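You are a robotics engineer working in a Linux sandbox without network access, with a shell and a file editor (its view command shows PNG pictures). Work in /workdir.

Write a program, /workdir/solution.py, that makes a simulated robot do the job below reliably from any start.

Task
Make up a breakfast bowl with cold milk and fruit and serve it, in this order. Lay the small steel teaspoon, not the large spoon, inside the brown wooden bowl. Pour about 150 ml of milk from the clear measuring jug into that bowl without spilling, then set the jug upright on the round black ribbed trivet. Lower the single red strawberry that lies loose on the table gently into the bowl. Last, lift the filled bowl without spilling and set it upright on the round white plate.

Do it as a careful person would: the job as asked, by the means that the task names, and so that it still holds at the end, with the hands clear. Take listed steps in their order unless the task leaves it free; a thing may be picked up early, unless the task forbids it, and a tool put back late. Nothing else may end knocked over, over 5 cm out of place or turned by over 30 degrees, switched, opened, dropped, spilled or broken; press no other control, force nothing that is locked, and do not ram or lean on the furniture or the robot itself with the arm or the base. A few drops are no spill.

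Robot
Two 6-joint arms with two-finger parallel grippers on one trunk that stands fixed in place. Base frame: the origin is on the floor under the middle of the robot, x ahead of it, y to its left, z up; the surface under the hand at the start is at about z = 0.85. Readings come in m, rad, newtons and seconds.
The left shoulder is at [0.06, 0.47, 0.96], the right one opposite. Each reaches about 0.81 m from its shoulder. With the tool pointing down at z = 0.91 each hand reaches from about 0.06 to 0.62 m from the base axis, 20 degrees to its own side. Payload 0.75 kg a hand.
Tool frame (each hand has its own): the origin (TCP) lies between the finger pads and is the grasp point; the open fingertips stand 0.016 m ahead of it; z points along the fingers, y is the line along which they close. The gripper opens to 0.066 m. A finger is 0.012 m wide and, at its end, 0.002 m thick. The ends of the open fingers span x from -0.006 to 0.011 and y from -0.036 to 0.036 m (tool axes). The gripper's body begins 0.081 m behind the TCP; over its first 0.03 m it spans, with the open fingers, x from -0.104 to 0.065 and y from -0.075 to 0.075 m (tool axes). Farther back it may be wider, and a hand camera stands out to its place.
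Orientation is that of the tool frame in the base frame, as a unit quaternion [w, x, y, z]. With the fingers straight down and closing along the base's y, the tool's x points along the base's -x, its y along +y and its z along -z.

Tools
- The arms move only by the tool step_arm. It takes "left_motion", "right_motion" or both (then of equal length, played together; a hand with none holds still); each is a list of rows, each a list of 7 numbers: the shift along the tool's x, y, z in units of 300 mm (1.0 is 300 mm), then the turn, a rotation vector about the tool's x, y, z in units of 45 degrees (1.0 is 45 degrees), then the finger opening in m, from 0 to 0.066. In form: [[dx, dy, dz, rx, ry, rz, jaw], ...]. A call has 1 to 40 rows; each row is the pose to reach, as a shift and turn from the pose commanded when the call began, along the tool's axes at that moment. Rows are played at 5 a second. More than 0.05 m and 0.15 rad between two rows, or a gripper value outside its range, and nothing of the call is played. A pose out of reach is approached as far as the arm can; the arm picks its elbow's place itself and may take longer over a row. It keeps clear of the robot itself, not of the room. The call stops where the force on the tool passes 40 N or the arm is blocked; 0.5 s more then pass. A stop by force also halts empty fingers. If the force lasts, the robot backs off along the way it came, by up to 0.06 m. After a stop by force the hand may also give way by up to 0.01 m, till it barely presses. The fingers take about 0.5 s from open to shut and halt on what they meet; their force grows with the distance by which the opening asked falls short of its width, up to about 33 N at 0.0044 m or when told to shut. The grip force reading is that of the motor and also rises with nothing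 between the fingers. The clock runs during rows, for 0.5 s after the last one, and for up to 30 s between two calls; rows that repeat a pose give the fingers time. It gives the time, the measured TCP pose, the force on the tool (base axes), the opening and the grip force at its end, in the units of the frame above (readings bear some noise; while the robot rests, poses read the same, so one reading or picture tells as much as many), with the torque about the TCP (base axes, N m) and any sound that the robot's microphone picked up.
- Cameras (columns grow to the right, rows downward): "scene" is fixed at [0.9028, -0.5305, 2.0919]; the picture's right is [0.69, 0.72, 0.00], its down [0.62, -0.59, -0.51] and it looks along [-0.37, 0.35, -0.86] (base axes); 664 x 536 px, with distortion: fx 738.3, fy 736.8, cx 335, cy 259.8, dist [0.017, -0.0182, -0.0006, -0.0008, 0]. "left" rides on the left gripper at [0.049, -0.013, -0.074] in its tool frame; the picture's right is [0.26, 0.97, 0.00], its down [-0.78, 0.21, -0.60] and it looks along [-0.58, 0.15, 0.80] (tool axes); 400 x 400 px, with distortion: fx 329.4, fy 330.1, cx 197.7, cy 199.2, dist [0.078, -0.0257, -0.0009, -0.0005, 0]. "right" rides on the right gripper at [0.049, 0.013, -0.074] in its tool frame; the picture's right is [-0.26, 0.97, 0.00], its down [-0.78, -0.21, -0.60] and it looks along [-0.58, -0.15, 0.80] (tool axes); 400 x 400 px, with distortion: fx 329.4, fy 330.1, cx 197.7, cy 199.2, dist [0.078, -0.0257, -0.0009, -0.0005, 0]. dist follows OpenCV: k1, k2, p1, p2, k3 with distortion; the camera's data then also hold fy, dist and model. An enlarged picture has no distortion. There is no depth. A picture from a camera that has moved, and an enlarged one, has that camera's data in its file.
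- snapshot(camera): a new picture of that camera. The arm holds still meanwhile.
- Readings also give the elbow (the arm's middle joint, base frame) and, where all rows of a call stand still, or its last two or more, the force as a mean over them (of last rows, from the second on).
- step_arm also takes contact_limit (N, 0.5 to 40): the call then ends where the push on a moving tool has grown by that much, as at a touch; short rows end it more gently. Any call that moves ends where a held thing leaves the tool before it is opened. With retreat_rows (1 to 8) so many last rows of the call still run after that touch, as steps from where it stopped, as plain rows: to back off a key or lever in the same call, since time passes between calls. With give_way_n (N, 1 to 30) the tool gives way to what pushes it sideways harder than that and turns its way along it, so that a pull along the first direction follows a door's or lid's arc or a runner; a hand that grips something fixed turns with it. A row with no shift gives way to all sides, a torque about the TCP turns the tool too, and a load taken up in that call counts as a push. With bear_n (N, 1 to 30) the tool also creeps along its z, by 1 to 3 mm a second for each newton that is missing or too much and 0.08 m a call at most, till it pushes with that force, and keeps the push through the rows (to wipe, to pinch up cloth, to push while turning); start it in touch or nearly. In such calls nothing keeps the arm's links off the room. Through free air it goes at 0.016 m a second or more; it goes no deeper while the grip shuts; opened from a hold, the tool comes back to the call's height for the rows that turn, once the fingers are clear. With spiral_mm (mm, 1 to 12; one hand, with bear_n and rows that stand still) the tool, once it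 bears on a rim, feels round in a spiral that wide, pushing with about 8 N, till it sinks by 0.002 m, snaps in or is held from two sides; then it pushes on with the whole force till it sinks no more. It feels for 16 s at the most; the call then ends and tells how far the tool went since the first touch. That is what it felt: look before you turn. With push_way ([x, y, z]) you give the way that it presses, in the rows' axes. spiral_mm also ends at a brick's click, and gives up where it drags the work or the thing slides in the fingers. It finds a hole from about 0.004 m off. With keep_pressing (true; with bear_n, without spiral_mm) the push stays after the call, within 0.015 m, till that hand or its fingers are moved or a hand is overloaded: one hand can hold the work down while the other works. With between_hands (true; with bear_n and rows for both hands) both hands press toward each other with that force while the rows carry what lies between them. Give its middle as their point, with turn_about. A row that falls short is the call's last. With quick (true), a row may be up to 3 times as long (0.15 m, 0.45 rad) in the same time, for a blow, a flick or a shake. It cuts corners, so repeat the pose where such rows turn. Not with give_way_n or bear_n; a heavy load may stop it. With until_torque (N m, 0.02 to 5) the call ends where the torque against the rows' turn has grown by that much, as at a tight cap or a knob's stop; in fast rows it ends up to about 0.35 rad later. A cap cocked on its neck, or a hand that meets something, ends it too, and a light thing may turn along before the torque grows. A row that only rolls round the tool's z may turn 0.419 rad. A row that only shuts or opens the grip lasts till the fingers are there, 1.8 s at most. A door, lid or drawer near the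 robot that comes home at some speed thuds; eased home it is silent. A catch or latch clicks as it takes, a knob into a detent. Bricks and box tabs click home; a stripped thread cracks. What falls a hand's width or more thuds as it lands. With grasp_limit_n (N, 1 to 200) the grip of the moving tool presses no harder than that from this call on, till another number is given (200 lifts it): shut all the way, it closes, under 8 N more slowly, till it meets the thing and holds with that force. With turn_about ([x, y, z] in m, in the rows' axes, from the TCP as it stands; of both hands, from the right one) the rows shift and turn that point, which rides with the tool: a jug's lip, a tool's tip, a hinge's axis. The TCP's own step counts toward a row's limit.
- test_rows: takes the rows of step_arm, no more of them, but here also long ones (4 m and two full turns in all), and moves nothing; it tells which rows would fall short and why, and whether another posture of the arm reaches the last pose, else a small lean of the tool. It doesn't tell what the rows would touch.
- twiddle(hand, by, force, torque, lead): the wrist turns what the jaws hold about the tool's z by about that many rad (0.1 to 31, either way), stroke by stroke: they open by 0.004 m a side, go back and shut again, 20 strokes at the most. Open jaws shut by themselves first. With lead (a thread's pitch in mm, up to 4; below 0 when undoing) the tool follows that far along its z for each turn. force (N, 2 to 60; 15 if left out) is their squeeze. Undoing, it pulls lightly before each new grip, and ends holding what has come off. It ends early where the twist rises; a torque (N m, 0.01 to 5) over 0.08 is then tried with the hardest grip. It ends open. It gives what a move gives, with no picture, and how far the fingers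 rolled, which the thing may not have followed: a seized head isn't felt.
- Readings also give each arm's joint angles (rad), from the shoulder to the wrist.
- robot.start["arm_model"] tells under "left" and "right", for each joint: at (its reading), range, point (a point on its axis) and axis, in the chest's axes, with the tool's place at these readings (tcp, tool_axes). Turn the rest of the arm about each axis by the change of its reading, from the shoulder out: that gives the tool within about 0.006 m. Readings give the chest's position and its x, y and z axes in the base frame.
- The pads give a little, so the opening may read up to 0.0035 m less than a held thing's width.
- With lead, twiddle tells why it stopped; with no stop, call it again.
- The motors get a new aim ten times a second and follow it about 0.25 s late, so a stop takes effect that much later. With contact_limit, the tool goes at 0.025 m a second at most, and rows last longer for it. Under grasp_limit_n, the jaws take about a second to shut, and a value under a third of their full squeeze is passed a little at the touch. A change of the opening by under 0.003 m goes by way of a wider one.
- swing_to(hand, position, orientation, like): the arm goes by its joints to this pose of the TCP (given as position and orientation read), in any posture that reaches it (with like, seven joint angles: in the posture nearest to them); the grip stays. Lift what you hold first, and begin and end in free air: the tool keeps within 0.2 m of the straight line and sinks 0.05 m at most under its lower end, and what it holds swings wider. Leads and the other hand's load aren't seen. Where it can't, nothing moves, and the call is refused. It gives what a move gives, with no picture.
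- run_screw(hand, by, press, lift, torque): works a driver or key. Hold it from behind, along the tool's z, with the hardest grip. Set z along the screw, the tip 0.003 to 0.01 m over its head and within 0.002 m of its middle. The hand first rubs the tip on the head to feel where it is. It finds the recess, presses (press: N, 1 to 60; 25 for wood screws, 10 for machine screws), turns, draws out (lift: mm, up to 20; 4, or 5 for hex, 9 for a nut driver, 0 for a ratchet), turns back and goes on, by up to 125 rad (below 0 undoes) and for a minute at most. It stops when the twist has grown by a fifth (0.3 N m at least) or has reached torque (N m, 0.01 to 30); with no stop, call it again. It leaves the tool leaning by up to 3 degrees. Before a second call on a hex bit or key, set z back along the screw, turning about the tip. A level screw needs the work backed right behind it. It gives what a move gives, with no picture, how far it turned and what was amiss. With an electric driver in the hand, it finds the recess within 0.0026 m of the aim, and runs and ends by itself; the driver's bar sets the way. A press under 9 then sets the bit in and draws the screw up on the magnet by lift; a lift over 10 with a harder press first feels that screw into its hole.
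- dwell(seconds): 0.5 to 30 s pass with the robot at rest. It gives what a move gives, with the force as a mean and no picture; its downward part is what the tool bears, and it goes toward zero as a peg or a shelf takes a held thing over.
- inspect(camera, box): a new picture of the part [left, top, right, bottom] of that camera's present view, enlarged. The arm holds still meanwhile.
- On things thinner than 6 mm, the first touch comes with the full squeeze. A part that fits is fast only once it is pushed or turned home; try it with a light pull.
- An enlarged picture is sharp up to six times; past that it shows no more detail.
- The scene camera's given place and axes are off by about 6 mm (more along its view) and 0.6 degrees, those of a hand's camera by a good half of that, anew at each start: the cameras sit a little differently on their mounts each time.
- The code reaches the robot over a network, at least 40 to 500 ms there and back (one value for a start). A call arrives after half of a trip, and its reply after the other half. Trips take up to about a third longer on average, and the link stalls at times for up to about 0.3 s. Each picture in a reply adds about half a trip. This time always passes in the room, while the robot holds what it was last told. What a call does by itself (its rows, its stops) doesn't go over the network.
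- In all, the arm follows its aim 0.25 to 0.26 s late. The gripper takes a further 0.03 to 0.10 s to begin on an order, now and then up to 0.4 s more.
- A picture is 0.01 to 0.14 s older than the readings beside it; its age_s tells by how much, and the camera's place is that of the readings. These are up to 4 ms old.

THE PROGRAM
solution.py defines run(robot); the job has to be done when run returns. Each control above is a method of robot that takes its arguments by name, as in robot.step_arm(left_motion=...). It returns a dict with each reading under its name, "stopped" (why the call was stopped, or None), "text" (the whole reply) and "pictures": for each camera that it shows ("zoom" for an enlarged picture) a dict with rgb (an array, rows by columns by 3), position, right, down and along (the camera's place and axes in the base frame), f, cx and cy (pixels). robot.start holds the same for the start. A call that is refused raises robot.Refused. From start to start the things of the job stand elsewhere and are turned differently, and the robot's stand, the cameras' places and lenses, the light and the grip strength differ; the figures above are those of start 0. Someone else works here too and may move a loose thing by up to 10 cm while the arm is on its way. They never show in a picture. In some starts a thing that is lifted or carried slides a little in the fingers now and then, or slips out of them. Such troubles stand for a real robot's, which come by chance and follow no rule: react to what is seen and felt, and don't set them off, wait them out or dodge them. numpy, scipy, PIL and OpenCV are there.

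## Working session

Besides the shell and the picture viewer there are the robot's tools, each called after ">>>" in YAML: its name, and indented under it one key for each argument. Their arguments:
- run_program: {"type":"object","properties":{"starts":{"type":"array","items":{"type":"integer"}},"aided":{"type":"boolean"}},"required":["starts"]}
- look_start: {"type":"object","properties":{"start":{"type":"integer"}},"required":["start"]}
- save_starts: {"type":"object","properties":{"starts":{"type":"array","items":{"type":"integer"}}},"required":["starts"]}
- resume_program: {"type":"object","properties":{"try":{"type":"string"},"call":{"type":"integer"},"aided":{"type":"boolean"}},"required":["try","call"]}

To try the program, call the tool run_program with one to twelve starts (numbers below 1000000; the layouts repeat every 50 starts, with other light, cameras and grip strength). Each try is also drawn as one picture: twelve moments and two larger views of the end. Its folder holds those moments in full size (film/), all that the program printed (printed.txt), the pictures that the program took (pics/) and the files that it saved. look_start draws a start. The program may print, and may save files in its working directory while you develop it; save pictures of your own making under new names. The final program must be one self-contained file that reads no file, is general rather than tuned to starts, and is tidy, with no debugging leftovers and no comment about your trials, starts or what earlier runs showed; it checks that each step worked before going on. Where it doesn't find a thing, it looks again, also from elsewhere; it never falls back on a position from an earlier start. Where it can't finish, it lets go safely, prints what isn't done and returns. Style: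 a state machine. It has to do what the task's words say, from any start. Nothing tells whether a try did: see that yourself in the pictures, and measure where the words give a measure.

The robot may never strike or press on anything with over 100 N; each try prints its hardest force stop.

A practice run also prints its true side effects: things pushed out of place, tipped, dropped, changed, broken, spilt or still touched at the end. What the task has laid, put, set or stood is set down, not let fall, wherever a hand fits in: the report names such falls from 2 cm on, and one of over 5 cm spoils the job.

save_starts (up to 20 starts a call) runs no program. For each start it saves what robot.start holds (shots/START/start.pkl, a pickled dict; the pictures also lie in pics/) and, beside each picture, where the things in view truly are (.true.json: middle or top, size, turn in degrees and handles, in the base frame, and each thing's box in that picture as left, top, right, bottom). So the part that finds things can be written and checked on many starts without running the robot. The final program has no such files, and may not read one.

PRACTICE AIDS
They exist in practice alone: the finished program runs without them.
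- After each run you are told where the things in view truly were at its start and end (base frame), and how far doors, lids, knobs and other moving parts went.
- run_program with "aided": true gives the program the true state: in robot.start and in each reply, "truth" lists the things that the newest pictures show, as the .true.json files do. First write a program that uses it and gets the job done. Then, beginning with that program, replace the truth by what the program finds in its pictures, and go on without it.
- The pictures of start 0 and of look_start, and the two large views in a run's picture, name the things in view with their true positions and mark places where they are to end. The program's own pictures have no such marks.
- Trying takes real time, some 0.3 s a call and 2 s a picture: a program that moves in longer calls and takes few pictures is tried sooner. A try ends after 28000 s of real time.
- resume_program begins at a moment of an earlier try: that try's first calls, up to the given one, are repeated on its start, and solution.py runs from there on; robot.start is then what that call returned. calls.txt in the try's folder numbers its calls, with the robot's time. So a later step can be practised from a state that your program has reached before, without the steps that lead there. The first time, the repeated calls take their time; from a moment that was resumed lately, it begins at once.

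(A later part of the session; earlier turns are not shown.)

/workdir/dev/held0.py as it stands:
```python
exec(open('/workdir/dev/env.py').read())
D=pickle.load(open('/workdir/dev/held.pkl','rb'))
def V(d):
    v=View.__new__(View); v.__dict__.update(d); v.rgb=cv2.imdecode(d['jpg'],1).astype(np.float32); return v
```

```bash
cd /workdir && cat dev/src/e_job.py
```

```text
# ---------------------------------------------------------------- the job

class State(Enum):
    SURVEY = "look over the counter"
    FETCH_BOWL = "pick up the bowl to move it within easy reach"
    PARK_BOWL = "set the bowl down within easy reach"
    CHECK_SPOON = "see where the teaspoon is"
    TAKE_SPOON = "pick up the teaspoon"
    LAY_SPOON = "lay the teaspoon in the bowl"
    CHECK_JUG = "see where the jug is"
    TAKE_JUG = "pick up the jug"
    POUR = "pour the milk"
    STAND_JUG = "set the jug on the trivet"
    CHECK_BERRY = "see where the strawberry is"
    TAKE_BERRY = "pick up the strawberry"
    LOWER_BERRY = "lower the strawberry into the bowl"
    CHECK_BOWL = "see where the bowl is"
    TAKE_BOWL = "lift the bowl"
    SERVE = "set the bowl on the plate"
    DONE = "done"

    @property
    def is_check(self):
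        return self.name.startswith("CHECK")


class Breakfast:
    """The state machine. Each state's method does its step and returns the next state.

    The work on a thing begins and ends in its CHECK state, which alone leads on to the next
    thing. After trouble, a state is tried again if the thing is still held; else its CHECK is.
    """

    PORTION = 150
    VISITS = 9
    CLEAR = 1.13  # A sighting that counts less than this calls for a look from elsewhere.

    def __init__(self, robot):
        self.robot = robot
        readings = dict(robot.start)
        self.arms = [Arm(robot, side, readings) for side in ("left", "right")]
        self.plate, self.trivet = bases = Plate(), Trivet()
        self.bowl, self.jug = Bowl(*bases), Jug(*bases)
        self.berry, self.spoon = Strawberry(*bases, self.bowl), Teaspoon(*bases, self.bowl)
        self.things = self.plate, self.trivet, self.bowl, self.jug, self.berry, self.spoon
        self.planner = Planner(self.arms, self.things)
        self.overview = View(robot.start["pictures"]["scene"])
        self.checkpoint = State.SURVEY
        self.visits = Counter()
        self.missed_from = []
        self.poured = 0

    def run(self):
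        state = State.SURVEY
        while state is not State.DONE:
            LOG('==', state.name, self.arm.readings['time'], 'cpu', _time.process_time(), 'wall', _time.time() - _t0)  #DEV
            self.visits[state] += 1
            if state.is_check:
                self.checkpoint = state
            if self.visits[state] > self.VISITS:
                return self.give_up(state)
            try:
                state = getattr(self, state.name.lower())()
            except (Trouble, self.robot.Refused) as trouble:
                print(f"While trying to {state.value}: {trouble}.")
                LOG('TROUBLE', trouble); self.zoom(origin(self.arm.tool), 0.2); LOG('   picture', len(_kept) - 1)  #DEV
                if not self.arm.load:
                    state = self.checkpoint
        print(f"Breakfast is served, with about {self.poured:.0f} ml of milk.")

    def give_up(self, state):
        """Sets down what is held, clears the hands and tells what is left to do."""
        for step in (self.put_back, self.let_go, self.clear):
            try:
                step()
            except (Trouble, self.robot.Refused) as trouble:
                print(f"While giving up: {trouble}.")
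        states = list(State)
        left = states[max(states.index(state), states.index(self.checkpoint)):-1]
        print("Not done: " + "; ".join(step.value for step in left if not step.is_check) + ".")

    # -- the states

    def survey(self):
        first = [(arm.mounted(self.robot.snapshot(camera=arm.side)["pictures"][arm.side]), arm.q, arm.read_tool)
                 for arm in self.arms]
        self.clear()
        tiles = table_grid([0.36, 0.72], [-0.34, 0, 0.36]).reshape(-1, 3)
        counter = CounterMap([self.zoom(place, 0.24) for place in tiles])
        for arm, sighting in zip(self.arms, first):
            arm.counter = counter
            arm.learn(*sighting)
        return State.CHECK_SPOON

    def fetch_bowl(self):
        return State.PARK_BOWL if self.take(self.bowl, self.spare_stage()) else self.checkpoint

    def park_bowl(self):
        self.set_down(self.bring(None, self.spare_stage)[-1])
        return self.checkpoint

    def check_spoon(self):
        self.clear()
        self.find(self.bowl, self.spoon)
        return State.CHECK_JUG if self.spoon.was_set_on(self.bowl, 0.05) else State.TAKE_SPOON

    def take_spoon(self):
        return State.LAY_SPOON if self.take(self.spoon, self.spoon_stage()) else State.FETCH_BOWL

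    def lay_spoon(self):
        self.lay_in_bowl(self.spoon_stage)
        return State.CHECK_SPOON

    def check_jug(self):
        self.clear()
        self.find(self.bowl, self.jug)
        return State.CHECK_BERRY if self.jug.was_set_on(self.trivet, 0.03) and not self.thirsty else State.TAKE_JUG

    def take_jug(self):
        self.find(self.trivet)
        stages = [self.pouring_stage()] * self.thirsty + [self.trivet_stage()]
        return State.POUR if self.take(self.jug, *stages) else State.FETCH_BOWL

    def pour(self):
        """Pours in doses while the idle hand's camera and the scene camera watch the level."""
        if not self.thirsty:
            return State.STAND_JUG
        frames = self.bring(self.bowl, self.pouring_stage, self.trivet_stage)
        spot = frames[0] @ inverse(tipped(0))
        try:
            self.look_from_above(self.idle_arm, self.bowl.place, shunned=self.planner.swept(self.arm, frames))
            self.tip(spot, 50, 0.09)
            self.arm.move(spot @ tipped(50) @ self.arm.grip)
            angle = 50
            for limit in (73, 77, 81):
                if self.thirsty:
                    angle = self.dose(spot, angle, limit)
            self.tip(spot, 0, 0.09)
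        except Trouble:
            if self.arm.load:
                self.tip(spot, 0, 0.12)
            raise
        finally:
            self.travel(self.idle_arm, self.idle_arm.parked)
        if self.thirsty:
            raise Trouble("too little milk came")
        return State.STAND_JUG

    def stand_jug(self):
        self.set_down(self.bring(self.trivet, self.trivet_stage)[-1])
        return State.CHECK_JUG

    def check_berry(self):
        self.clear()
        self.find(self.bowl, self.berry)
        return State.CHECK_BOWL if self.berry.was_set_on(self.bowl, 0.05) else State.TAKE_BERRY

    def take_berry(self):
        return State.LOWER_BERRY if self.take(self.berry, self.berry_stage()) else State.FETCH_BOWL

    def lower_berry(self):
        self.lay_in_bowl(self.berry_stage)
        return State.CHECK_BERRY

    def check_bowl(self):
        self.clear()
        self.find(self.bowl)
        return State.DONE if self.bowl.was_set_on(self.plate, 0.02) else State.TAKE_BOWL

    def take_bowl(self):
        self.find(self.plate)
        return State.SERVE if self.take(self.bowl, self.plate_stage()) else State.FETCH_BOWL

    def serve(self):
        self.set_down(self.bring(self.plate, self.plate_stage)[-1])
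        return State.CHECK_BOWL

    # -- where things are to go

    def spoon_stage(self):
        """Scoop on the bowl's floor and handle on its rim, not end on to the scene camera."""
        leaning = shift((0.0135, 0, 0.02)) @ turn(Y, rad(27))
        headings = ALL_ROUND[ALL_ROUND[:, :3, 0] @ heading(bearing(self.bowl.place - self.overview.eye)) < 0.8]
        frames = combine(shift(self.bowl.place), headings, leaning, turn(X, rad([0, -15, 15])))
        return descents(frames, 0.075), self.bowl

    def pouring_stage(self):
        return combine(shift(self.bowl.place), ALL_ROUND)[:, None] @ tipped(np.arange(0, 80, 13)), None

    def trivet_stage(self):
        return descents(self.jug.resting(shift(self.trivet.place) @ ALL_ROUND), 0.036), self.trivet

    def berry_stage(self):
        """Dipping into the milk, beside the spoon or just over its scoop."""
        places = [(-0.006, side * 0.02, 0.035) for side in (1, -1)] + [(0.01, side * 0.018, 0.037) for side in (1, -1)]
        frames = combine(shift(self.bowl.place), turn(Z, bearing(self.spoon.frame[:3, 0])),
                         shift(places + [(0.008, 0, 0.04)]), ALL_ROUND[::2], turn(X, rad([0, -14, 14, -24, 24])),
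                         shift((-0.005, 0, -0.015)))
        return descents(frames, 0.072), self.bowl

    def plate_stage(self):
        return descents(self.bowl.resting(shift(self.plate.place) @ ALL_ROUND), 0.035), self.plate

    def spare_place(self):
        """Where the bowl would have the most room about it, near the middle of both arms' reach."""
        middle = np.array([0.45, 0, TABLE])
        places = middle + offsets(0.015, 6)
        free = self.planner.distance(apply(shift(places), Bowl.HULL), self.arm, [self.bowl, *self.bowl.contents])
        return places[np.argmin(apart(places, middle) - 1.5 * np.minimum(free, 0.08) - 5 * np.minimum(free, 0.03))]

    def spare_stage(self):
        return descents(shift(self.spare_place()) @ ALL_ROUND, 0.035), None

    # -- seeing

    @property
    def idle_arm(self):
        return self.arms[self.arm is self.arms[0]]

    @property
    def clouds(self):
        return [cloud for arm in self.arms for cloud in arm.clouds()]

    def zoom(self, place, radius=0.15):
        """An enlarged picture of the scene around that place."""
        middle, half = self.overview.project(place + 0.03 * Z), radius / self.overview.footprint(place)
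        size = np.array(self.overview.rgb.shape[1::-1])
        box = np.r_[np.clip(middle - half, 0, size - 60), np.clip(middle + half, 60, size)]
        reply = self.robot.inspect(camera="scene", box=box.astype(int).tolist())
        KEEP('zoom', View(reply["pictures"]["zoom"]), reply, self.arm.carried if self.arm.load else None)  #DEV
        return View(reply["pictures"]["zoom"])

    def spot(self, thing, view, enlarge, best=1.0):
        """Seeks the thing where it was last, then all over the picture; returns what the best sighting counts."""
        def guesses():
            if thing.frame is not None:
                yield thing.frame
            yield from thing.candidates(view)
            yield from (base.frame for base in thing.bases[::-1] if base.frame is not None)

        found = None
        for guess in guesses():
            close = self.zoom(origin(guess)) if enlarge else view
            frame, sure = thing.fit(close, guess)
            if sure > 0.5 * thing.SURE and apart(origin(frame), origin(guess)) > 0.012:
                frame, sure = thing.fit(close, frame)
            LOG('   fit', thing.name, 'scene' if enlarge else 'hand', sure, origin(frame), FMT(gap(guess, frame)), TRUE(thing, frame))  #DEV
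            if sure * thing.weight(frame) > best:
                best, found = sure * thing.weight(frame), frame
            if best > (1.2 if enlarge else 1.4):
                break
        if found is not None:
            thing.put(found)
        return best

    def glance(self, *wanted):
        """Brings the things up to date from the scene camera; returns what each wanted one's sighting counts."""
        view, counts = View(self.robot.snapshot(camera="scene")["pictures"]["scene"]), {}
        for thing in self.things:
            if thing in (self.plate, self.trivet) and {self.bowl, self.jug} & set(thing.contents):
                continue
            if thing in wanted:
                counts[thing] = self.spot(thing, view, True)
            elif thing is not self.arm.load and not thing.lies_on(self.bowl):
                if thing.frame is None or thing.missing([view], self.clouds):
                    self.spot(thing, view, True)
        return counts

    def look_from_above(self, arm, place, like=None, shunned=None):
        posture = self.planner.vantage(arm, place, arm.parked if like is None else like, shunned)
        if posture is not None:
            self.travel(arm, posture)
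        return arm.look()

    def find(self, *wanted):
        """Finds these things, with the hand cameras where the scene camera does not show them clearly."""
        last = {thing: thing.frame for thing in wanted}
        for thing, best in self.glance(*wanted).items():
            places = [origin(frame) for frame in (thing.frame, last[thing]) if frame is not None]
            places += list(table_grid([0.33, 0.55], [-0.01, -0.26, 0.24]).reshape(-1, 3))
            while places and best < self.CLEAR:
                place = places.pop(0)
                arm = self.idle_arm if self.arm.load else self.arms[int(place[1] < 0)]
                best = self.spot(thing, self.look_from_above(arm, place), False, best)
                self.travel(arm, arm.parked)
            if best <= 1:
                raise Trouble(f"the {thing.name} is not to be seen")

    def gone(self, thing):
        """Whether the hand's and the scene camera show that the thing has left its place.

        Missing it twice from the same spot only means that it is hard to see from there.
        """
        views = [self.arm.look(), self.zoom(thing.place)]
        spot = origin(self.arm.tool)
        LOG('   gone?', TRUE(thing, thing.frame))  #DEV
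        thing.doubted = thing.missing(views, self.clouds) and all(norm(spot - old) > 0.006 for old in self.missed_from)
        if thing.doubted:
            self.missed_from.append(spot)
        return thing.doubted

    # -- pouring

    @property
    def thirsty(self):
        return bool(self.poured < self.PORTION - 13)

    def tip(self, spot, end, speed):
        """Tips the held jug over the bowl, on or back, to so many degrees."""
        for _ in range(4):
            start = np.degrees(np.arccos(min(self.arm.carried[2, 2], 1)))
            angles = np.linspace(start, end, 2 + int(abs(end - start) / 4))[1:]
            if self.arm.follow(spot @ tipped(angles) @ self.arm.grip, speed):
                return
        raise Trouble("the arm is held up")

    def dose(self, spot, angle, limit):
        """Tips the jug on step by step, and back while the last of the portion is still on its way."""
        self.measure_milk()
        enough = self.poured + 0.83 * (self.PORTION - self.poured)
        self.tip(spot, angle, 0.05)
        while self.poured < enough and angle < limit:
            angle += np.interp(self.poured, [0, 15, 80, 110], [2.5, 1.8, 1.4, 0.8])
            self.tip(spot, angle, 0.05)
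            self.measure_milk()
            LOG('   pour', angle, 'ml', self.poured, 't', self.arm.readings['time'], TRUE(self.jug, self.arm.carried))  #DEV
        self.tip(spot, 50, 0.15)
        self.arm.note(self.robot.dwell(seconds=3))
        self.measure_milk()
        LOG('   settled', self.poured)  #DEV
        return angle

    def measure_milk(self):
        """Reads the amount in the bowl off the milk's edge, seen by two cameras."""
        levels, scores = np.arange(0.009, 0.05, 0.0002), []
        for view in (self.zoom(self.bowl.place, 0.1), self.idle_arm.look()):
            frame, sure = self.bowl.fit(view, self.bowl.frame)
            if sure > 0.6 * self.bowl.SURE and apart(origin(frame), self.bowl.place) < 0.02:
                scores.append(self.bowl.milk_scores(view, origin(frame), levels))
                LOG('      milk', sure, FMT(gap(self.bowl.frame, frame)), scores[-1].max(), levels[scores[-1].argmax()])  #DEV
        if not scores:
            raise Trouble("the bowl is no longer under the spout")
        if np.sum(scores, 0).max() > 0.2 + 0.05 * len(scores):
            self.poured = self.bowl.millilitres(levels[np.sum(scores, 0).argmax()])
            self.jug.fill(Jug.FULL - self.poured)

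    # -- handling

    def travel(self, arm, goal):
        """Takes the empty hand to a posture, over whatever is in between."""
        for _ in range(4):
            if np.abs(arm.q - goal).max() < 0.08:
                return
            up, across, down = self.planner.transit(arm, goal)
            if np.abs(across[:, 4]).min() > 0.15:
                arm.play(np.r_[up, across, down])
            elif arm.play(up) and arm.swing(across[-1]):
                arm.play(down)
        raise Trouble("the arm is held up")

    def clear(self):
        """Backs the hands off along their fingers, takes them out of the way and opens them."""
        for arm in self.arms:
            if arm.jaw < OPEN:
                arm.back_off(arm.tool @ shift(Z, -APPROACH))
            self.travel(arm, arm.parked)
            if arm.jaw < OPEN:
                arm.set_jaw(OPEN)

    def take(self, thing, *stages):
        """Grips the thing to suit the stages to come and lifts it; False if the bowl should be moved first."""
        if not self.arm.load:
            thing.retakes = max(thing.retakes - 1, 0)
            cost, arm, grip, posture = self.planner.take(thing, stages)
            if cost > TIGHT and self.visits[State.FETCH_BOWL] < 2 and apart(self.spare_place(), self.bowl.place) > 0.03:
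                return False
            if arm is None:
                raise Trouble(f"there is no way to hold the {thing.name} that will do")
            LOG('   plan', cost, arm.side, 'lean', np.degrees(np.arccos(-grip[2, 2])), 'cam up', grip[2, 0], posture)  #DEV
            self.arm = arm
            if grip[2, 2] > -0.7:  # A hand that lies this flat sees too little counter to tell where it is.
                self.look_from_above(arm, thing.place, like=posture)
            self.travel(arm, arm.solve(thing.frame @ grip @ shift(Z, -APPROACH), np.sign(posture[4])))
            arm.look()
            arm.set_jaw(thing.JAWS[0])
            for short, within, speed in ((APPROACH - 0.01, 0.004, 0.08), (0.03, 0.002, 0.06), (0, 0.0015, 0.04)):
                arm.move(thing.frame @ grip @ shift(Z, -short), within, speed)
                if self.gone(thing):
                    raise Trouble(f"the {thing.name} is no longer where it was")
            LOG('   at grasp', FMT(gap(thing.frame @ grip, arm.tool)))  #DEV
            arm.grasp(thing, grip)
        self.arm.move(shift(Z, LIFT) @ thing.frame @ self.arm.grip, 0.005, 0.04)
        self.zoom(thing.place); LOG('   lifted', TRUE(thing, self.arm.carried), self.arm.read('opening'))  #DEV
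        return True

    def bring(self, target, *stages):
        """Carries the held thing to the start of the first stage, wherever its target now is."""
        arm, thing = self.arm, self.arm.load
        self.glance()
        stages = [stage() for stage in stages]
        cost, frames, way = self.planner.deliver(arm, thing, arm.grip, arm.q, arm.carried, stages)
        if not np.isfinite(cost):
            self.put_back()
            raise Trouble(f"the {thing.name} has to be held in another way")
        LOG('   carry', cost, 'height', (arm.kin.forward(way) @ inverse(arm.grip))[:, 2, 3].max() - TABLE + arm.error.at(arm.q)[2])  #DEV
        for part in np.split(way, [12, 22]):
            self.mind_hold()
            if not arm.play(part, thing.SPEED):
                raise Trouble("the arm is held up")
            LOG('   part', FMT(gap(arm.kin.forward(part[-1]), arm.read_tool)), 'bend', part[-1][2] - arm.kin.crook)  #DEV
        arm.move(frames[0] @ arm.grip, 0.006, thing.SPEED, slack=0.02)
        self.mind_hold()
        self.zoom(origin(self.arm.carried)); LOG('   brought', TRUE(self.arm.load, self.arm.carried), self.arm.read('opening'))  #DEV
        if target and self.gone(target):
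            before = target.place
            self.find(target)
            if apart(target.place, before) > 0.006:
                raise Trouble(f"the {target.name} has moved")
        return frames

    def mind_hold(self):
        """Looks whether a vessel has slid in the fingers, and if so brings it back up, level."""
        arm, meant = self.arm, self.arm.carried
        if isinstance(arm.load, Vessel):
            seen = arm.load.slid(self.zoom(origin(meant)), meant, origin(arm.tool))
            if seen is not None:
                arm.grip = inverse(seen) @ arm.tool
                arm.slide += meant[2, 3] - seen[2, 3]
                arm.move(meant @ arm.grip, 0.005, 0.04)
                raise Trouble(f"the {arm.load.name} slid in the fingers")

    def lay_in_bowl(self, stage):
        self.set_down(shift(Z, 0.004) @ self.bring(self.bowl, stage)[-1], rise=0.05)

    def set_down(self, frame, rise=0.0):
        """Lowers the held thing to just under this frame, or until something bears it, and lets go."""
        arm, unmet = self.arm, 0
        goal = frame @ arm.grip
        arm.move(shift(Z, 0.02) @ goal, 0.003, 0.04)
        for _ in range(16):
            height = origin(arm.tool)[2]
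            arm.follow((shift(Z, height - 0.004 - goal[2, 3]) @ goal)[None], 0.03)
            sunk, above = height - origin(arm.tool)[2], origin(arm.tool)[2] - goal[2, 3]
            unmet = max(0, unmet + 0.003 - sunk)
            LOG('      down', FMT(gap(goal, arm.tool)), unmet, arm.read('contact_force'))  #DEV
            borne = sunk < 0.0024 and unmet > np.interp(above, [-0.008, 0, 0.02], [0.0025, 0.008, 0.02])
            if borne or above < -0.003 - min(0.8 * arm.slide, 0.02):
                break
        self.zoom(origin(frame)); LOG('   set down', TRUE(arm.load, arm.carried))  #DEV
        self.let_go(rise)

    def put_back(self):
        """Sets the held thing down where it was taken, or else where it is."""
        arm, thing = self.arm, self.arm.load
        if thing:
            way, cost = self.planner.carry(arm, thing, arm.grip, arm.q, arm.carried, shift(Z, LIFT) @ thing.frame)
            if np.isfinite(cost):
                arm.play(way, thing.SPEED)
            self.set_down(thing.resting(arm.carried))

    def let_go(self, rise=0.0):
        if self.arm.load:
            _t, _tool = self.arm.load, self.arm.tool  #DEV
            self.arm.release(rise)
            self.zoom(_t.place); LOG('   opened', FMT(gap(_tool, self.arm.tool)), TRUE(_t, _tool @ inverse(self.arm.grip)))  #DEV


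def run(robot):
    try:  #DEV
        Breakfast(robot).run()  #DEV
    finally:  #DEV
        DUMP()  #DEV
    return  #DEV
    Breakfast(robot).run()
```

```bash
cd /workdir && cat dev/src/c_arm.py
```

```text
# ---------------------------------------------------------------- arms

class Kinematics:
    """Waist, shoulder, elbow and a roll-pitch-roll wrist; all angles right-handed."""

    def __init__(self, model, chest):
        self.used = [i for i, (low, high) in enumerate(model["range"]) if high > low]
        mirror = np.sign(model["axis"][0][2])
        self.sign = np.array([mirror, 1, 1, mirror, 1, mirror])
        self.limits = np.sort(np.array(model["range"])[self.used] * self.sign[:, None], 1)
        shoulder, elbow, wrist = np.array(model["point"])[self.used][[1, 2, 4]]
        self.shoulder = shoulder + chest
        self.upper = np.linalg.norm(elbow - shoulder)
        self.fore = np.linalg.norm(wrist - elbow)
        self.hand = np.linalg.norm(model["tcp"] - wrist)
        self.crook = np.arccos((elbow - shoulder)[2] / self.upper) - model["at"][1]

    def angles(self, reading):
        return np.array(reading)[self.used] * self.sign

    def reading(self, q):
        reading = np.zeros(7)
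        reading[self.used] = q * self.sign
        return reading.tolist()

    def chain(self, q):
        """The tool's pose, and a point on and the axis of each joint."""
        q = np.moveaxis(q, -1, 0)
        waist = shift(self.shoulder) @ turn(Z, q[0])
        elbow = waist @ turn(Y, q[1] + self.crook) @ shift(Z, self.upper)
        wrist = elbow @ turn(Y, q[2] - self.crook) @ shift(Z, self.fore) @ turn(Z, q[3])
        tool = wrist @ turn(Y, q[4]) @ turn(Z, q[5]) @ shift(Z, self.hand)
        frames = np.stack([waist, waist, elbow, wrist, wrist, tool @ shift(Z, -self.hand)], -3)
        return tool, origin(frames), np.einsum("...jab,jb->...ja", frames[..., :3, :3], [Z, Y, Y, Z, Y, Z])

    def forward(self, q):
        return self.chain(q)[0]

    def reach(self, wrist):
        """The first three angles that bring the wrist to this point, or as near as can be."""
        wrist = wrist - self.shoulder
        cos = ((wrist ** 2).sum(-1) - self.upper ** 2 - self.fore ** 2) / (2 * self.upper * self.fore)
        bend = np.arccos(np.clip(cos, -1, 1))
        lean = np.arctan2(apart(wrist, 0), wrist[..., 2])
        lean -= np.arctan2(self.fore * np.sin(bend), self.upper + self.fore * np.cos(bend))
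        return [bearing(wrist), lean - self.crook, bend + self.crook]

    def solve(self, tool, branch):
        """The posture for this pose whose wrist is pitched to the side given by branch, 1 or -1."""
        arm = self.reach(apply(tool, -self.hand * Z))
        m = np.swapaxes(turn(Z, arm[0]) @ turn(Y, arm[1] + arm[2]), -1, -2) @ tool
        wrist = [bearing(branch * m[..., 2]), branch * np.arccos(np.clip(m[..., 2, 2], -1, 1)),
                 bearing(branch * m[..., 2, :2] * (-1, 1))]
        return np.stack(arm + wrist, -1)

    def raised(self, q, heights):
        """Postures like q with the wrist higher by each of these heights."""
        wrist = self.chain(q)[1][-1] - self.shoulder
        higher = wrist + np.outer(heights, Z)
        higher[:, :2] *= np.minimum(np.sqrt(np.maximum(max(norm(wrist), 0.56) ** 2 - higher[:, 2:] ** 2, 0.01))
                                    / apart(wrist, 0), 1)
        return np.c_[np.stack(self.reach(higher + self.shoulder), 1), np.tile(q[3:], (len(higher), 1))]

    def room(self, path):
        """The least angle along a path to a joint's end, a straight elbow or a straight wrist."""
        ends = np.minimum(path - self.limits[:, 0], self.limits[:, 1] - path).min(-1)
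        room = np.min([ends, (path[..., 2] - self.crook) / 2 - 0.1, np.abs(path[..., 4]) - 0.15], 0).min(-1)
        return np.where(np.abs(np.diff(path, axis=-2)).max((-1, -2), initial=0) < 1.2, room, -1)


class PoseError:
    """How far the tool truly lies from its reading, learnt from the poses that were seen.

    A Gaussian process whose main part is linear in the offsets and the sag of the joints and
    in the misplacement of the arm's foot, of the tool and of the scene camera.
    """

    SPREAD = np.repeat([0.03, 0.008, 0.015, 0.003, 0.0007, 0.005, 0.01], [6, 6, 3, 3, 3, 3, 3])
    LOCAL = np.repeat([0.002, 0.008], 3)
    NOISE = np.repeat([0.0004, 0.002], 3)

    def __init__(self, kinematics):
        self.kinematics = kinematics
        self.seen = []

    def basis(self, q):
        tool, points, axes = self.kinematics.chain(q)
        levers, frame = origin(tool)[..., None, :] - points, np.swapaxes(tool[..., :3, :3], -1, -2)
        zero = np.zeros_like(frame)
        eye, swept = zero + np.eye(3), np.cross(axes, levers)
        load = np.cross(axes, apply(tool, np.array([[-0.01, 0, -0.11]])) - points)[..., 2]
        sag = np.tanh(load / [1, 0.4, 0.3, 0.04, 0.04, 0.005])[..., None]
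        twists = np.block([[swept, axes], [swept * sag, axes * sag], [eye * (1, 1, 0.1), zero],
                           [np.cross(eye, levers[..., :1, :]), eye], [frame, zero], [zero, frame],
                           [eye * (origin(tool) - TABLE * Z)[..., None, :], zero]])
        return np.swapaxes(twists, -1, -2) * self.SPREAD

    def kinship(self, q):
        return np.exp(-0.5 * (((self.postures - q[..., None, :]) / [0.4, 0.3, 0.4, 0.6, 0.5, 0.8]) ** 2).sum(-1))

    def add(self, q, twist, covariance):
        self.seen.append((q, self.basis(q), twist, covariance + np.diag(self.NOISE ** 2)))
        self.postures = np.array([seen[0] for seen in self.seen])
        basis = np.concatenate([seen[1] for seen in self.seen])
        kernel = basis @ basis.T + np.kron(self.kinship(self.postures), np.diag(self.LOCAL ** 2))
        for i, seen in enumerate(self.seen):
            kernel[6 * i:6 * i + 6, 6 * i:6 * i + 6] += seen[3]
        weights = np.linalg.solve(kernel, np.concatenate([seen[2] for seen in self.seen]))
        self.linear, self.local = basis.T @ weights, weights.reshape(-1, 6) * self.LOCAL ** 2

    def at(self, q):
        return self.basis(q) @ self.linear + self.kinship(q) @ self.local if self.seen else np.zeros(6)


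# The three edges that outline a fingertip in the hand camera; y counts from the pad outward.
FINGER_EDGES = np.array([[[14.7, 15.5, -14.0], [8.6, 3.25, 15.4]],
                         [[8.6, 0.05, 15.4], [-0.7, 0.05, 15.4]],
                         [[-0.7, 0.05, 15.4], [-14.7, 3.9, -24.0]]]) / 1000


def fit_camera_mount(view, opening):
    """How far the camera sits off its given place, from a view posed in the tool's frame."""
    along = np.linspace(0.12, 0.88, 10)[:, None]
    finger = FINGER_EDGES[:, :1] * (1 - along) + FINGER_EDGES[:, 1:] * along + (0, opening / 2, 0)
    points = np.r_[finger, finger * (1, -1, 1)]
    uv = view.project(points)
    normals = unit(uv[:, -1:] - uv[:, :1])[..., ::-1] * (-1, 1) * np.repeat([1, -1], 3)[:, None, None]
    points, normals = points.reshape(-1, 3), np.repeat(normals[:, 0], len(along), 0)
    trials = np.mgrid[-12:13:1.5, -12:13:1.5, -18:19:3].reshape(3, -1).T / 1000 @ view.pose[:3, :3].T
    uv = view.project(points - trials[:, None])
    contrast = pixels(view.dark, uv - 4 * normals) - pixels(view.dark, uv + 4 * normals)
    offset = trials[np.argmax(np.clip(np.nan_to_num(contrast), -0.3, 0.3).mean(1))]
    for reach in (10, 5, 4):
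        steps = np.arange(-reach, reach + 0.1, 0.33)
        uv = view.project(points - offset)
        at, drop = steepest_drop(pixels(view.dark, uv[:, None] + normals[:, None] * steps[:, None]), steps)
        fit = least_squares(lambda x: (((view.project(points - x) - uv) * normals).sum(1) - at) * (drop > 0.04),
                            offset, loss="soft_l1", x_scale=1e-3)
        offset = fit.x
    return offset, np.mean((drop > 0.04) & (np.abs(fit.fun) < 1))


class Arm:
    """One arm with its hand camera. Poses are true ones; the readings are corrected for."""

    FRICTION = np.array([0.003, 0.012, 0.004, 0.003, 0.003, 0.003])
    FINGER = np.array([(4, 2, 16)] + [(side * x, y, z) for side in (-1, 1) for x, y, z in (
        (10, 8, 0), (17, 16, -20), (21.5, 19, -32), (26, 21.5, -44), (30, 24, -55))]) / 1000
    BODY = np.array([(x, y, z) for x in (-38, 33) for y in (-75, -38, 0, 38, 75) for z in (-78, -100)]
                    + [(x, y, z) for x, z in ((-113, -113), (-100, -96), (-70, -93), (-70, -137), (62, -83), (52, -66))
                       for y in (-25, 0, 25)]) / 1000

    def __init__(self, robot, side, readings):
        self.robot, self.side, self.readings = robot, side, readings
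        self.kin = Kinematics(robot.start["arm_model"][side], np.array(robot.start["chest position"]))
        self.error = PoseError(self.kin)
        self.parked = np.array([0.7 * np.sign(self.kin.shoulder[1]), -0.3, 1.6, 0, 1.7, 0])
        self.counter = None
        self.mounts = []
        self.jaw = OPEN
        self.strain = np.zeros(6)
        self.load = self.grip = None
        self.slide = 0

    def read(self, name):
        return self.readings[f"{self.side}_{name}"]

    @property
    def q(self):
        return self.kin.angles(self.read("joint angles"))

    @property
    def read_tool(self):
        return pose(Rotation.from_quat(np.roll(self.read("orientation"), -1)).as_matrix(), self.read("position"))

    @property
    def tool(self):
        return nudge(self.read_tool, self.error.at(self.q))

    @property
    def carried(self):
        """The frame of the thing in the hand; grip is the tool's pose in that frame."""
        return self.tool @ inverse(self.grip)

    def hand(self, jaw):
        """Points on the hand, in the tool's frame."""
        finger = self.FINGER + jaw / 2 * Y
        return np.r_[finger, finger * (1, -1, 1), self.BODY]

    def clouds(self):
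        """Points about each part of the arm, and about its load."""
        hand, count = apply(self.tool, self.hand(self.read("opening"))), len(self.FINGER)
        clouds = np.split(hand, [count, 2 * count])
        joints = np.r_[self.kin.chain(self.q)[1][1:4], [apply(self.tool, -0.13 * Z)]]
        for link in zip(joints, joints[1:]):
            clouds.append(np.concatenate([end + side * np.eye(3) for end in link for side in (0.045, -0.045)]))
        return clouds + ([apply(self.carried, self.load.HULL)] if self.load else [])

    # -- seeing

    def mounted(self, data):
        """The picture, posed in the tool's frame."""
        view = View(data)
        view = view.placed(inverse(self.read_tool) @ view.pose)
        if len(self.mounts) < 5 and self.read("opening") > 0.06:
            offset, support = fit_camera_mount(view, self.read("opening"))
            if support > 0.6:
                self.mounts.append(offset)
        return view.placed(shift(np.median(self.mounts or [np.zeros(3)], 0)) @ view.pose)

    def look(self):
        """A new picture of the hand camera, which also tells where the hand is."""
        reply = self.robot.snapshot(camera=self.side)
        view = self.mounted(reply["pictures"][self.side])
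        self.learn(view, self.q, self.read_tool)
        KEEP(self.side, view.placed(self.tool @ view.pose), reply, self.tool)  #DEV
        return view.placed(self.tool @ view.pose)

    def learn(self, view, q, read_tool):
        """Locates a hand camera's view on the counter and notes how far the reading was off."""
        guess = nudge(read_tool, self.error.at(q))
        found = self.counter.locate(view.placed(guess @ view.pose), 30 if self.error.seen else 70)
        if not found:
            LOG('  ', self.side, 'look: no match')  #DEV
            return
        camera, rays, points = found
        tool = camera @ inverse(view.pose)
        errors = [sighting_error(nudge(tool, step) @ view.pose, rays, points) for step in 1e-5 * np.eye(7, 6)]
        slopes = (np.array(errors[:6]) - errors[6]) / 1e-5
        patches = len(np.unique(np.round(points / 0.04), axis=0))
        covariance = inverse(slopes @ slopes.T) * 2 * len(points) / patches * (1 + (80 / len(points)) ** 4)
        covariance[:3, :3] += np.eye(3) * (0.006 * norm(points.mean(0) - origin(tool))) ** 2
        self.error.add(q, gap(read_tool, tool), covariance)
        LOG('  ', self.side, 'look', len(points), 'err', FMT(gap(read_tool, tool)), 'new', FMT(gap(guess, tool)), 'sd', FMT(np.sqrt(np.diag(covariance))))  #DEV

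    # -- moving

    def solve(self, tools, branch=None):
        """The postures that truly bring the tool to these poses."""
        branch = branch or np.sign(self.q[4])
        q = self.kin.solve(tools, branch)
        for _ in range(2):
            q = self.kin.solve(nudge(tools, -self.error.at(q)), branch)
        return q

    def note(self, reply):
        """Takes over the readings of a reply; False if the call was stopped."""
        self.readings.update(reply)
        if reply["stopped"] or 'sound' in reply['text']: LOG('STOP', reply["stopped"], [l for l in reply['text'].split('\n') if 'sound' in l], self.read('contact_force'))  #DEV
        if reply["stopped"]:
            self.strain = np.zeros(6)
        if self.load and self.read("opening") < self.load.WIDTH[0]:
            raise Trouble(f"the {self.unload(slipped=True).name} slipped out of the fingers")
        return not reply["stopped"]

    def command(self, rows, **options):
        motion = [[*map(float, row), self.jaw] for row in rows]
        return self.note(self.robot.step_arm(**{f"{self.side}_motion": motion}, **options))

    def play(self, path, speed=0.25):
        """Runs through the postures, easing in and out, each joint led by its friction."""
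        path = np.r_[[self.q], path]
        tools = self.kin.forward(path)
        steps = gap(tools[:-1], tools[1:])
        cost = np.max([norm(steps[:, :3], axis=1), 0.35 * norm(steps[:, 3:], axis=1),
                       0.15 * np.abs(np.diff(path, axis=0)).max(1)], 0)
        least = np.maximum(norm(steps[:, :3], axis=1) / 0.16, norm(steps[:, 3:], axis=1) / 0.48)
        clock = np.r_[0, np.cumsum(np.maximum(cost / speed, least) + 1e-9)]
        phase = np.linspace(0, 1, int(clock[-1] * 5) + 4)
        times = clock[-1] * phase ** 2 * (3 - 2 * phase)
        path = np.stack([np.interp(times, clock, joint) for joint in path.T], 1)
        strains = [self.strain]
        for step in np.diff(path, axis=0):
            strains.append(np.clip(strains[-1] + 3 * step, -self.FRICTION, self.FRICTION))
        aims = self.kin.forward(path + strains - self.strain)
        aims = np.r_[aims[:1], line(*aims, step=(0.049, 0.147))]
        for first in range(0, len(aims) - 1, 40):
            rows = gap(np.eye(4), inverse(aims[first]) @ aims[first + 1:first + 41])
            if not self.command(rows / np.repeat([0.3, np.pi / 4], 3)):
                return False
        self.strain = np.clip(strains[-1] + path[-1] - self.q, -self.FRICTION, self.FRICTION)
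        return True

    def follow(self, tools, speed=0.1):
        """Through these poses; False if it was stopped."""
        path = self.solve(tools)
        if self.kin.room(path) < -0.09:
            raise Trouble("a pose is out of reach")
        done = self.play(path, speed)
        if VERBOSE: LOG('      step', self.side, tools[-1][:3, 3], FMT(gap(tools[-1], self.tool)), self.read('contact_force'))  #DEV
        return done

    def miss(self, goal):
        twist = gap(self.tool, goal)
        return max(norm(twist[:3]), 0.1 * norm(twist[3:]))

    def move(self, goal, within=0.004, speed=0.1, slack=0.008):
        """Straight to the goal, correcting until the tool is there."""
        pushed = 0
        while self.miss(goal) > within and pushed < 0.04:
            self.follow(line(self.tool, goal), speed)
            pushed += max(self.miss(goal), 0.006)
        if self.miss(goal) > within + slack:
            raise Trouble("the arm is held up")

    def swing(self, q):
        """By the joints to the posture q."""
        tool = self.kin.forward(q)
        self.strain = np.zeros(6)
        return self.note(self.robot.swing_to(
            hand=self.side, position=origin(tool).tolist(), like=self.kin.reading(q),
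            orientation=np.roll(Rotation.from_matrix(tool[:3, :3]).as_quat(), 1).tolist()))

    def set_jaw(self, opening, force=200):
        self.jaw, self.load = opening, None
        self.command(np.zeros((5 if opening else 10, 6)), grasp_limit_n=force)
        return self.read("opening")

    def back_off(self, goal):
        """Straight toward the goal, as far as that is in reach."""
        tools = line(self.tool, goal)
        tools = tools[np.logical_and.accumulate(self.kin.room(self.solve(tools)[:, None]) > -0.09)]
        if len(tools):
            self.follow(tools, 0.06)

    def grasp(self, thing, grip):
        """Shuts the fingers, which centre the thing between them."""
        width = self.set_jaw(0, thing.FORCE)
        LOG('   width', width, self.read('finger_force'))  #DEV
        if not thing.WIDTH[0] < width < thing.WIDTH[1]:
            self.set_jaw(thing.JAWS[0])
            thing.doubted = True
            raise Trouble(f"the fingers did not close on the {thing.name}")
        reached = inverse(thing.frame) @ self.tool
        self.load, self.grip, self.slide = thing, reached @ shift(Y, origin(inverse(reached) @ grip)[1]), 0

    def unload(self, slipped=False):
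        """Notes that the thing has left the hand and come to rest under it."""
        thing, self.load = self.load, None
        thing.put(thing.resting(self.carried))
        thing.retakes = thing.RETAKES if slipped and origin(self.carried)[2] - thing.place[2] > 0.025 else 0
        return thing

    def release(self, rise):
        """Opens the fingers and takes them off the thing: up by so much, or else a little way back."""
        goal = shift(Z, rise) @ self.tool if rise else self.tool @ shift(Z, -0.02)
        self.set_jaw(self.unload().JAWS[1])
        self.back_off(goal)
```

```bash
cd /workdir && cat dev/t_203.py | head -40; ls runs/020_start213/pics | tail -70 | tr '\n' ' '; echo; tail -70 runs/020_start213/calls.txt | cut -c1-220
```

```text
exec(open('/workdir/dev/held0.py').read())
src=open('/workdir/dev/t_droop.py').read(); exec(src[src.index('def est'):src.index('kind=sys')])
from PIL import Image
def pic(run,n):
    f=glob.glob(f'runs/{run}/pics/{n}_*.png')[0]; d=json.load(open(f[:-3]+'json')); d['rgb']=np.array(Image.open(f).convert('RGB')); return View(d)
if __name__=='__main__':
  m=pose(np.array([[-0.26,0.97,0],[-.78,-.21,-.6],[-.58,-.15,.8]]).T,(.049,.013,-.074))
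  tool=lambda n: pic('016_start203',n).pose@inverse(m)
  b=Bowl(); z=pic('016_start203',256); F,q=b.fit(z,b.candidates(z)[0]); G=inverse(F)@tool(278); print(F[:3,3],q,G[:3,3])
  for h,k in ((290,291),(298,299)):
    C=tool(h)@inverse(G); print(C[:3,3],est(b,pic('016_start203',k),C,origin(tool(h)),.1,0),est(b,pic('016_start203',k),C,origin(tool(h)),.03,0))
278_zoom.json 278_zoom.png 279_zoom.json 279_zoom.png 280_zoom.json 280_zoom.png 282_right.json 282_right.png 284_scene.json 284_scene.png 285_zoom.json 285_zoom.png 286_zoom.json 286_zoom.png 287_scene.json 287_scene.png 288_zoom.json 288_zoom.png 292_left.json 292_left.png 294_left.json 294_left.png 299_left.json 299_left.png 300_zoom.json 300_zoom.png 302_left.json 302_left.png 303_zoom.json 303_zoom.png 305_left.json 305_left.png 306_zoom.json 306_zoom.png 310_scene.json 310_scene.png 311_zoom.json 311_zoom.png 313_zoom.json 313_zoom.png 315_zoom.json 315_zoom.png 317_zoom.json 317_zoom.png 318_left.json 318_left.png 319_zoom.json 319_zoom.png 321_right.json 321_right.png 323_zoom.json 323_zoom.png 324_right.json 324_right.png 327_zoom.json 327_zoom.png 328_right.json 328_right.png 330_zoom.json 330_zoom.png 331_right.json 331_right.png 333_zoom.json 333_zoom.png 334_right.json 334_right.png 336_zoom.json 336_zoom.png 337_right.json 337_right.png 
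253 626.8 s snapshot
254 627.1 s inspect
255 643.1 s step_arm
256 647.5 s swing_to
257 648.8 s step_arm
258 648.9 s snapshot
259 657.2 s step_arm
260 657.4 s snapshot
261 659.4 s step_arm
262 660.8 s step_arm
263 662.0 s step_arm
264 662.2 s snapshot
265 662.4 s inspect
266 664.2 s step_arm
267 664.4 s snapshot
268 664.6 s inspect
269 666.6 s step_arm
270 666.8 s snapshot
271 667.1 s inspect
272 670.0 s step_arm
273 672.1 s step_arm
274 673.8 s step_arm
275 673.9 s snapshot
276 677.2 s inspect
277 680.3 s step_arm
278 680.4 s inspect
279 684.0 s step_arm
280 684.2 s inspect
281 687.6 s step_arm
282 687.8 s inspect
283 688.4 s snapshot
284 688.6 s inspect
285 693.7 s step_arm
286 693.8 s snapshot
287 698.5 s step_arm
288 698.6 s inspect
289 698.9 s snapshot
290 700.3 s step_arm
291 701.8 s step_arm
292 702.0 s inspect
293 702.2 s snapshot
294 703.9 s step_arm
295 704.0 s inspect
296 704.3 s snapshot
297 706.0 s step_arm
298 706.2 s inspect
299 706.4 s snapshot
300 708.0 s step_arm
301 708.2 s inspect
302 708.4 s snapshot
303 710.1 s step_arm
304 715.0 s step_arm
305 717.3 s step_arm
306 718.8 s step_arm
307 720.8 s step_arm
308 722.2 s step_arm
309 723.4 s step_arm
310 724.9 s step_arm
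311 726.1 s step_arm
312 727.5 s step_arm
313 728.7 s step_arm
314 730.1 s step_arm
315 731.3 s step_arm
316 732.8 s step_arm
317 734.2 s step_arm
318 735.7 s step_arm
319 736.9 s step_arm
320 738.4 s step_arm
321 739.6 s step_arm
322 741.0 s step_arm
```

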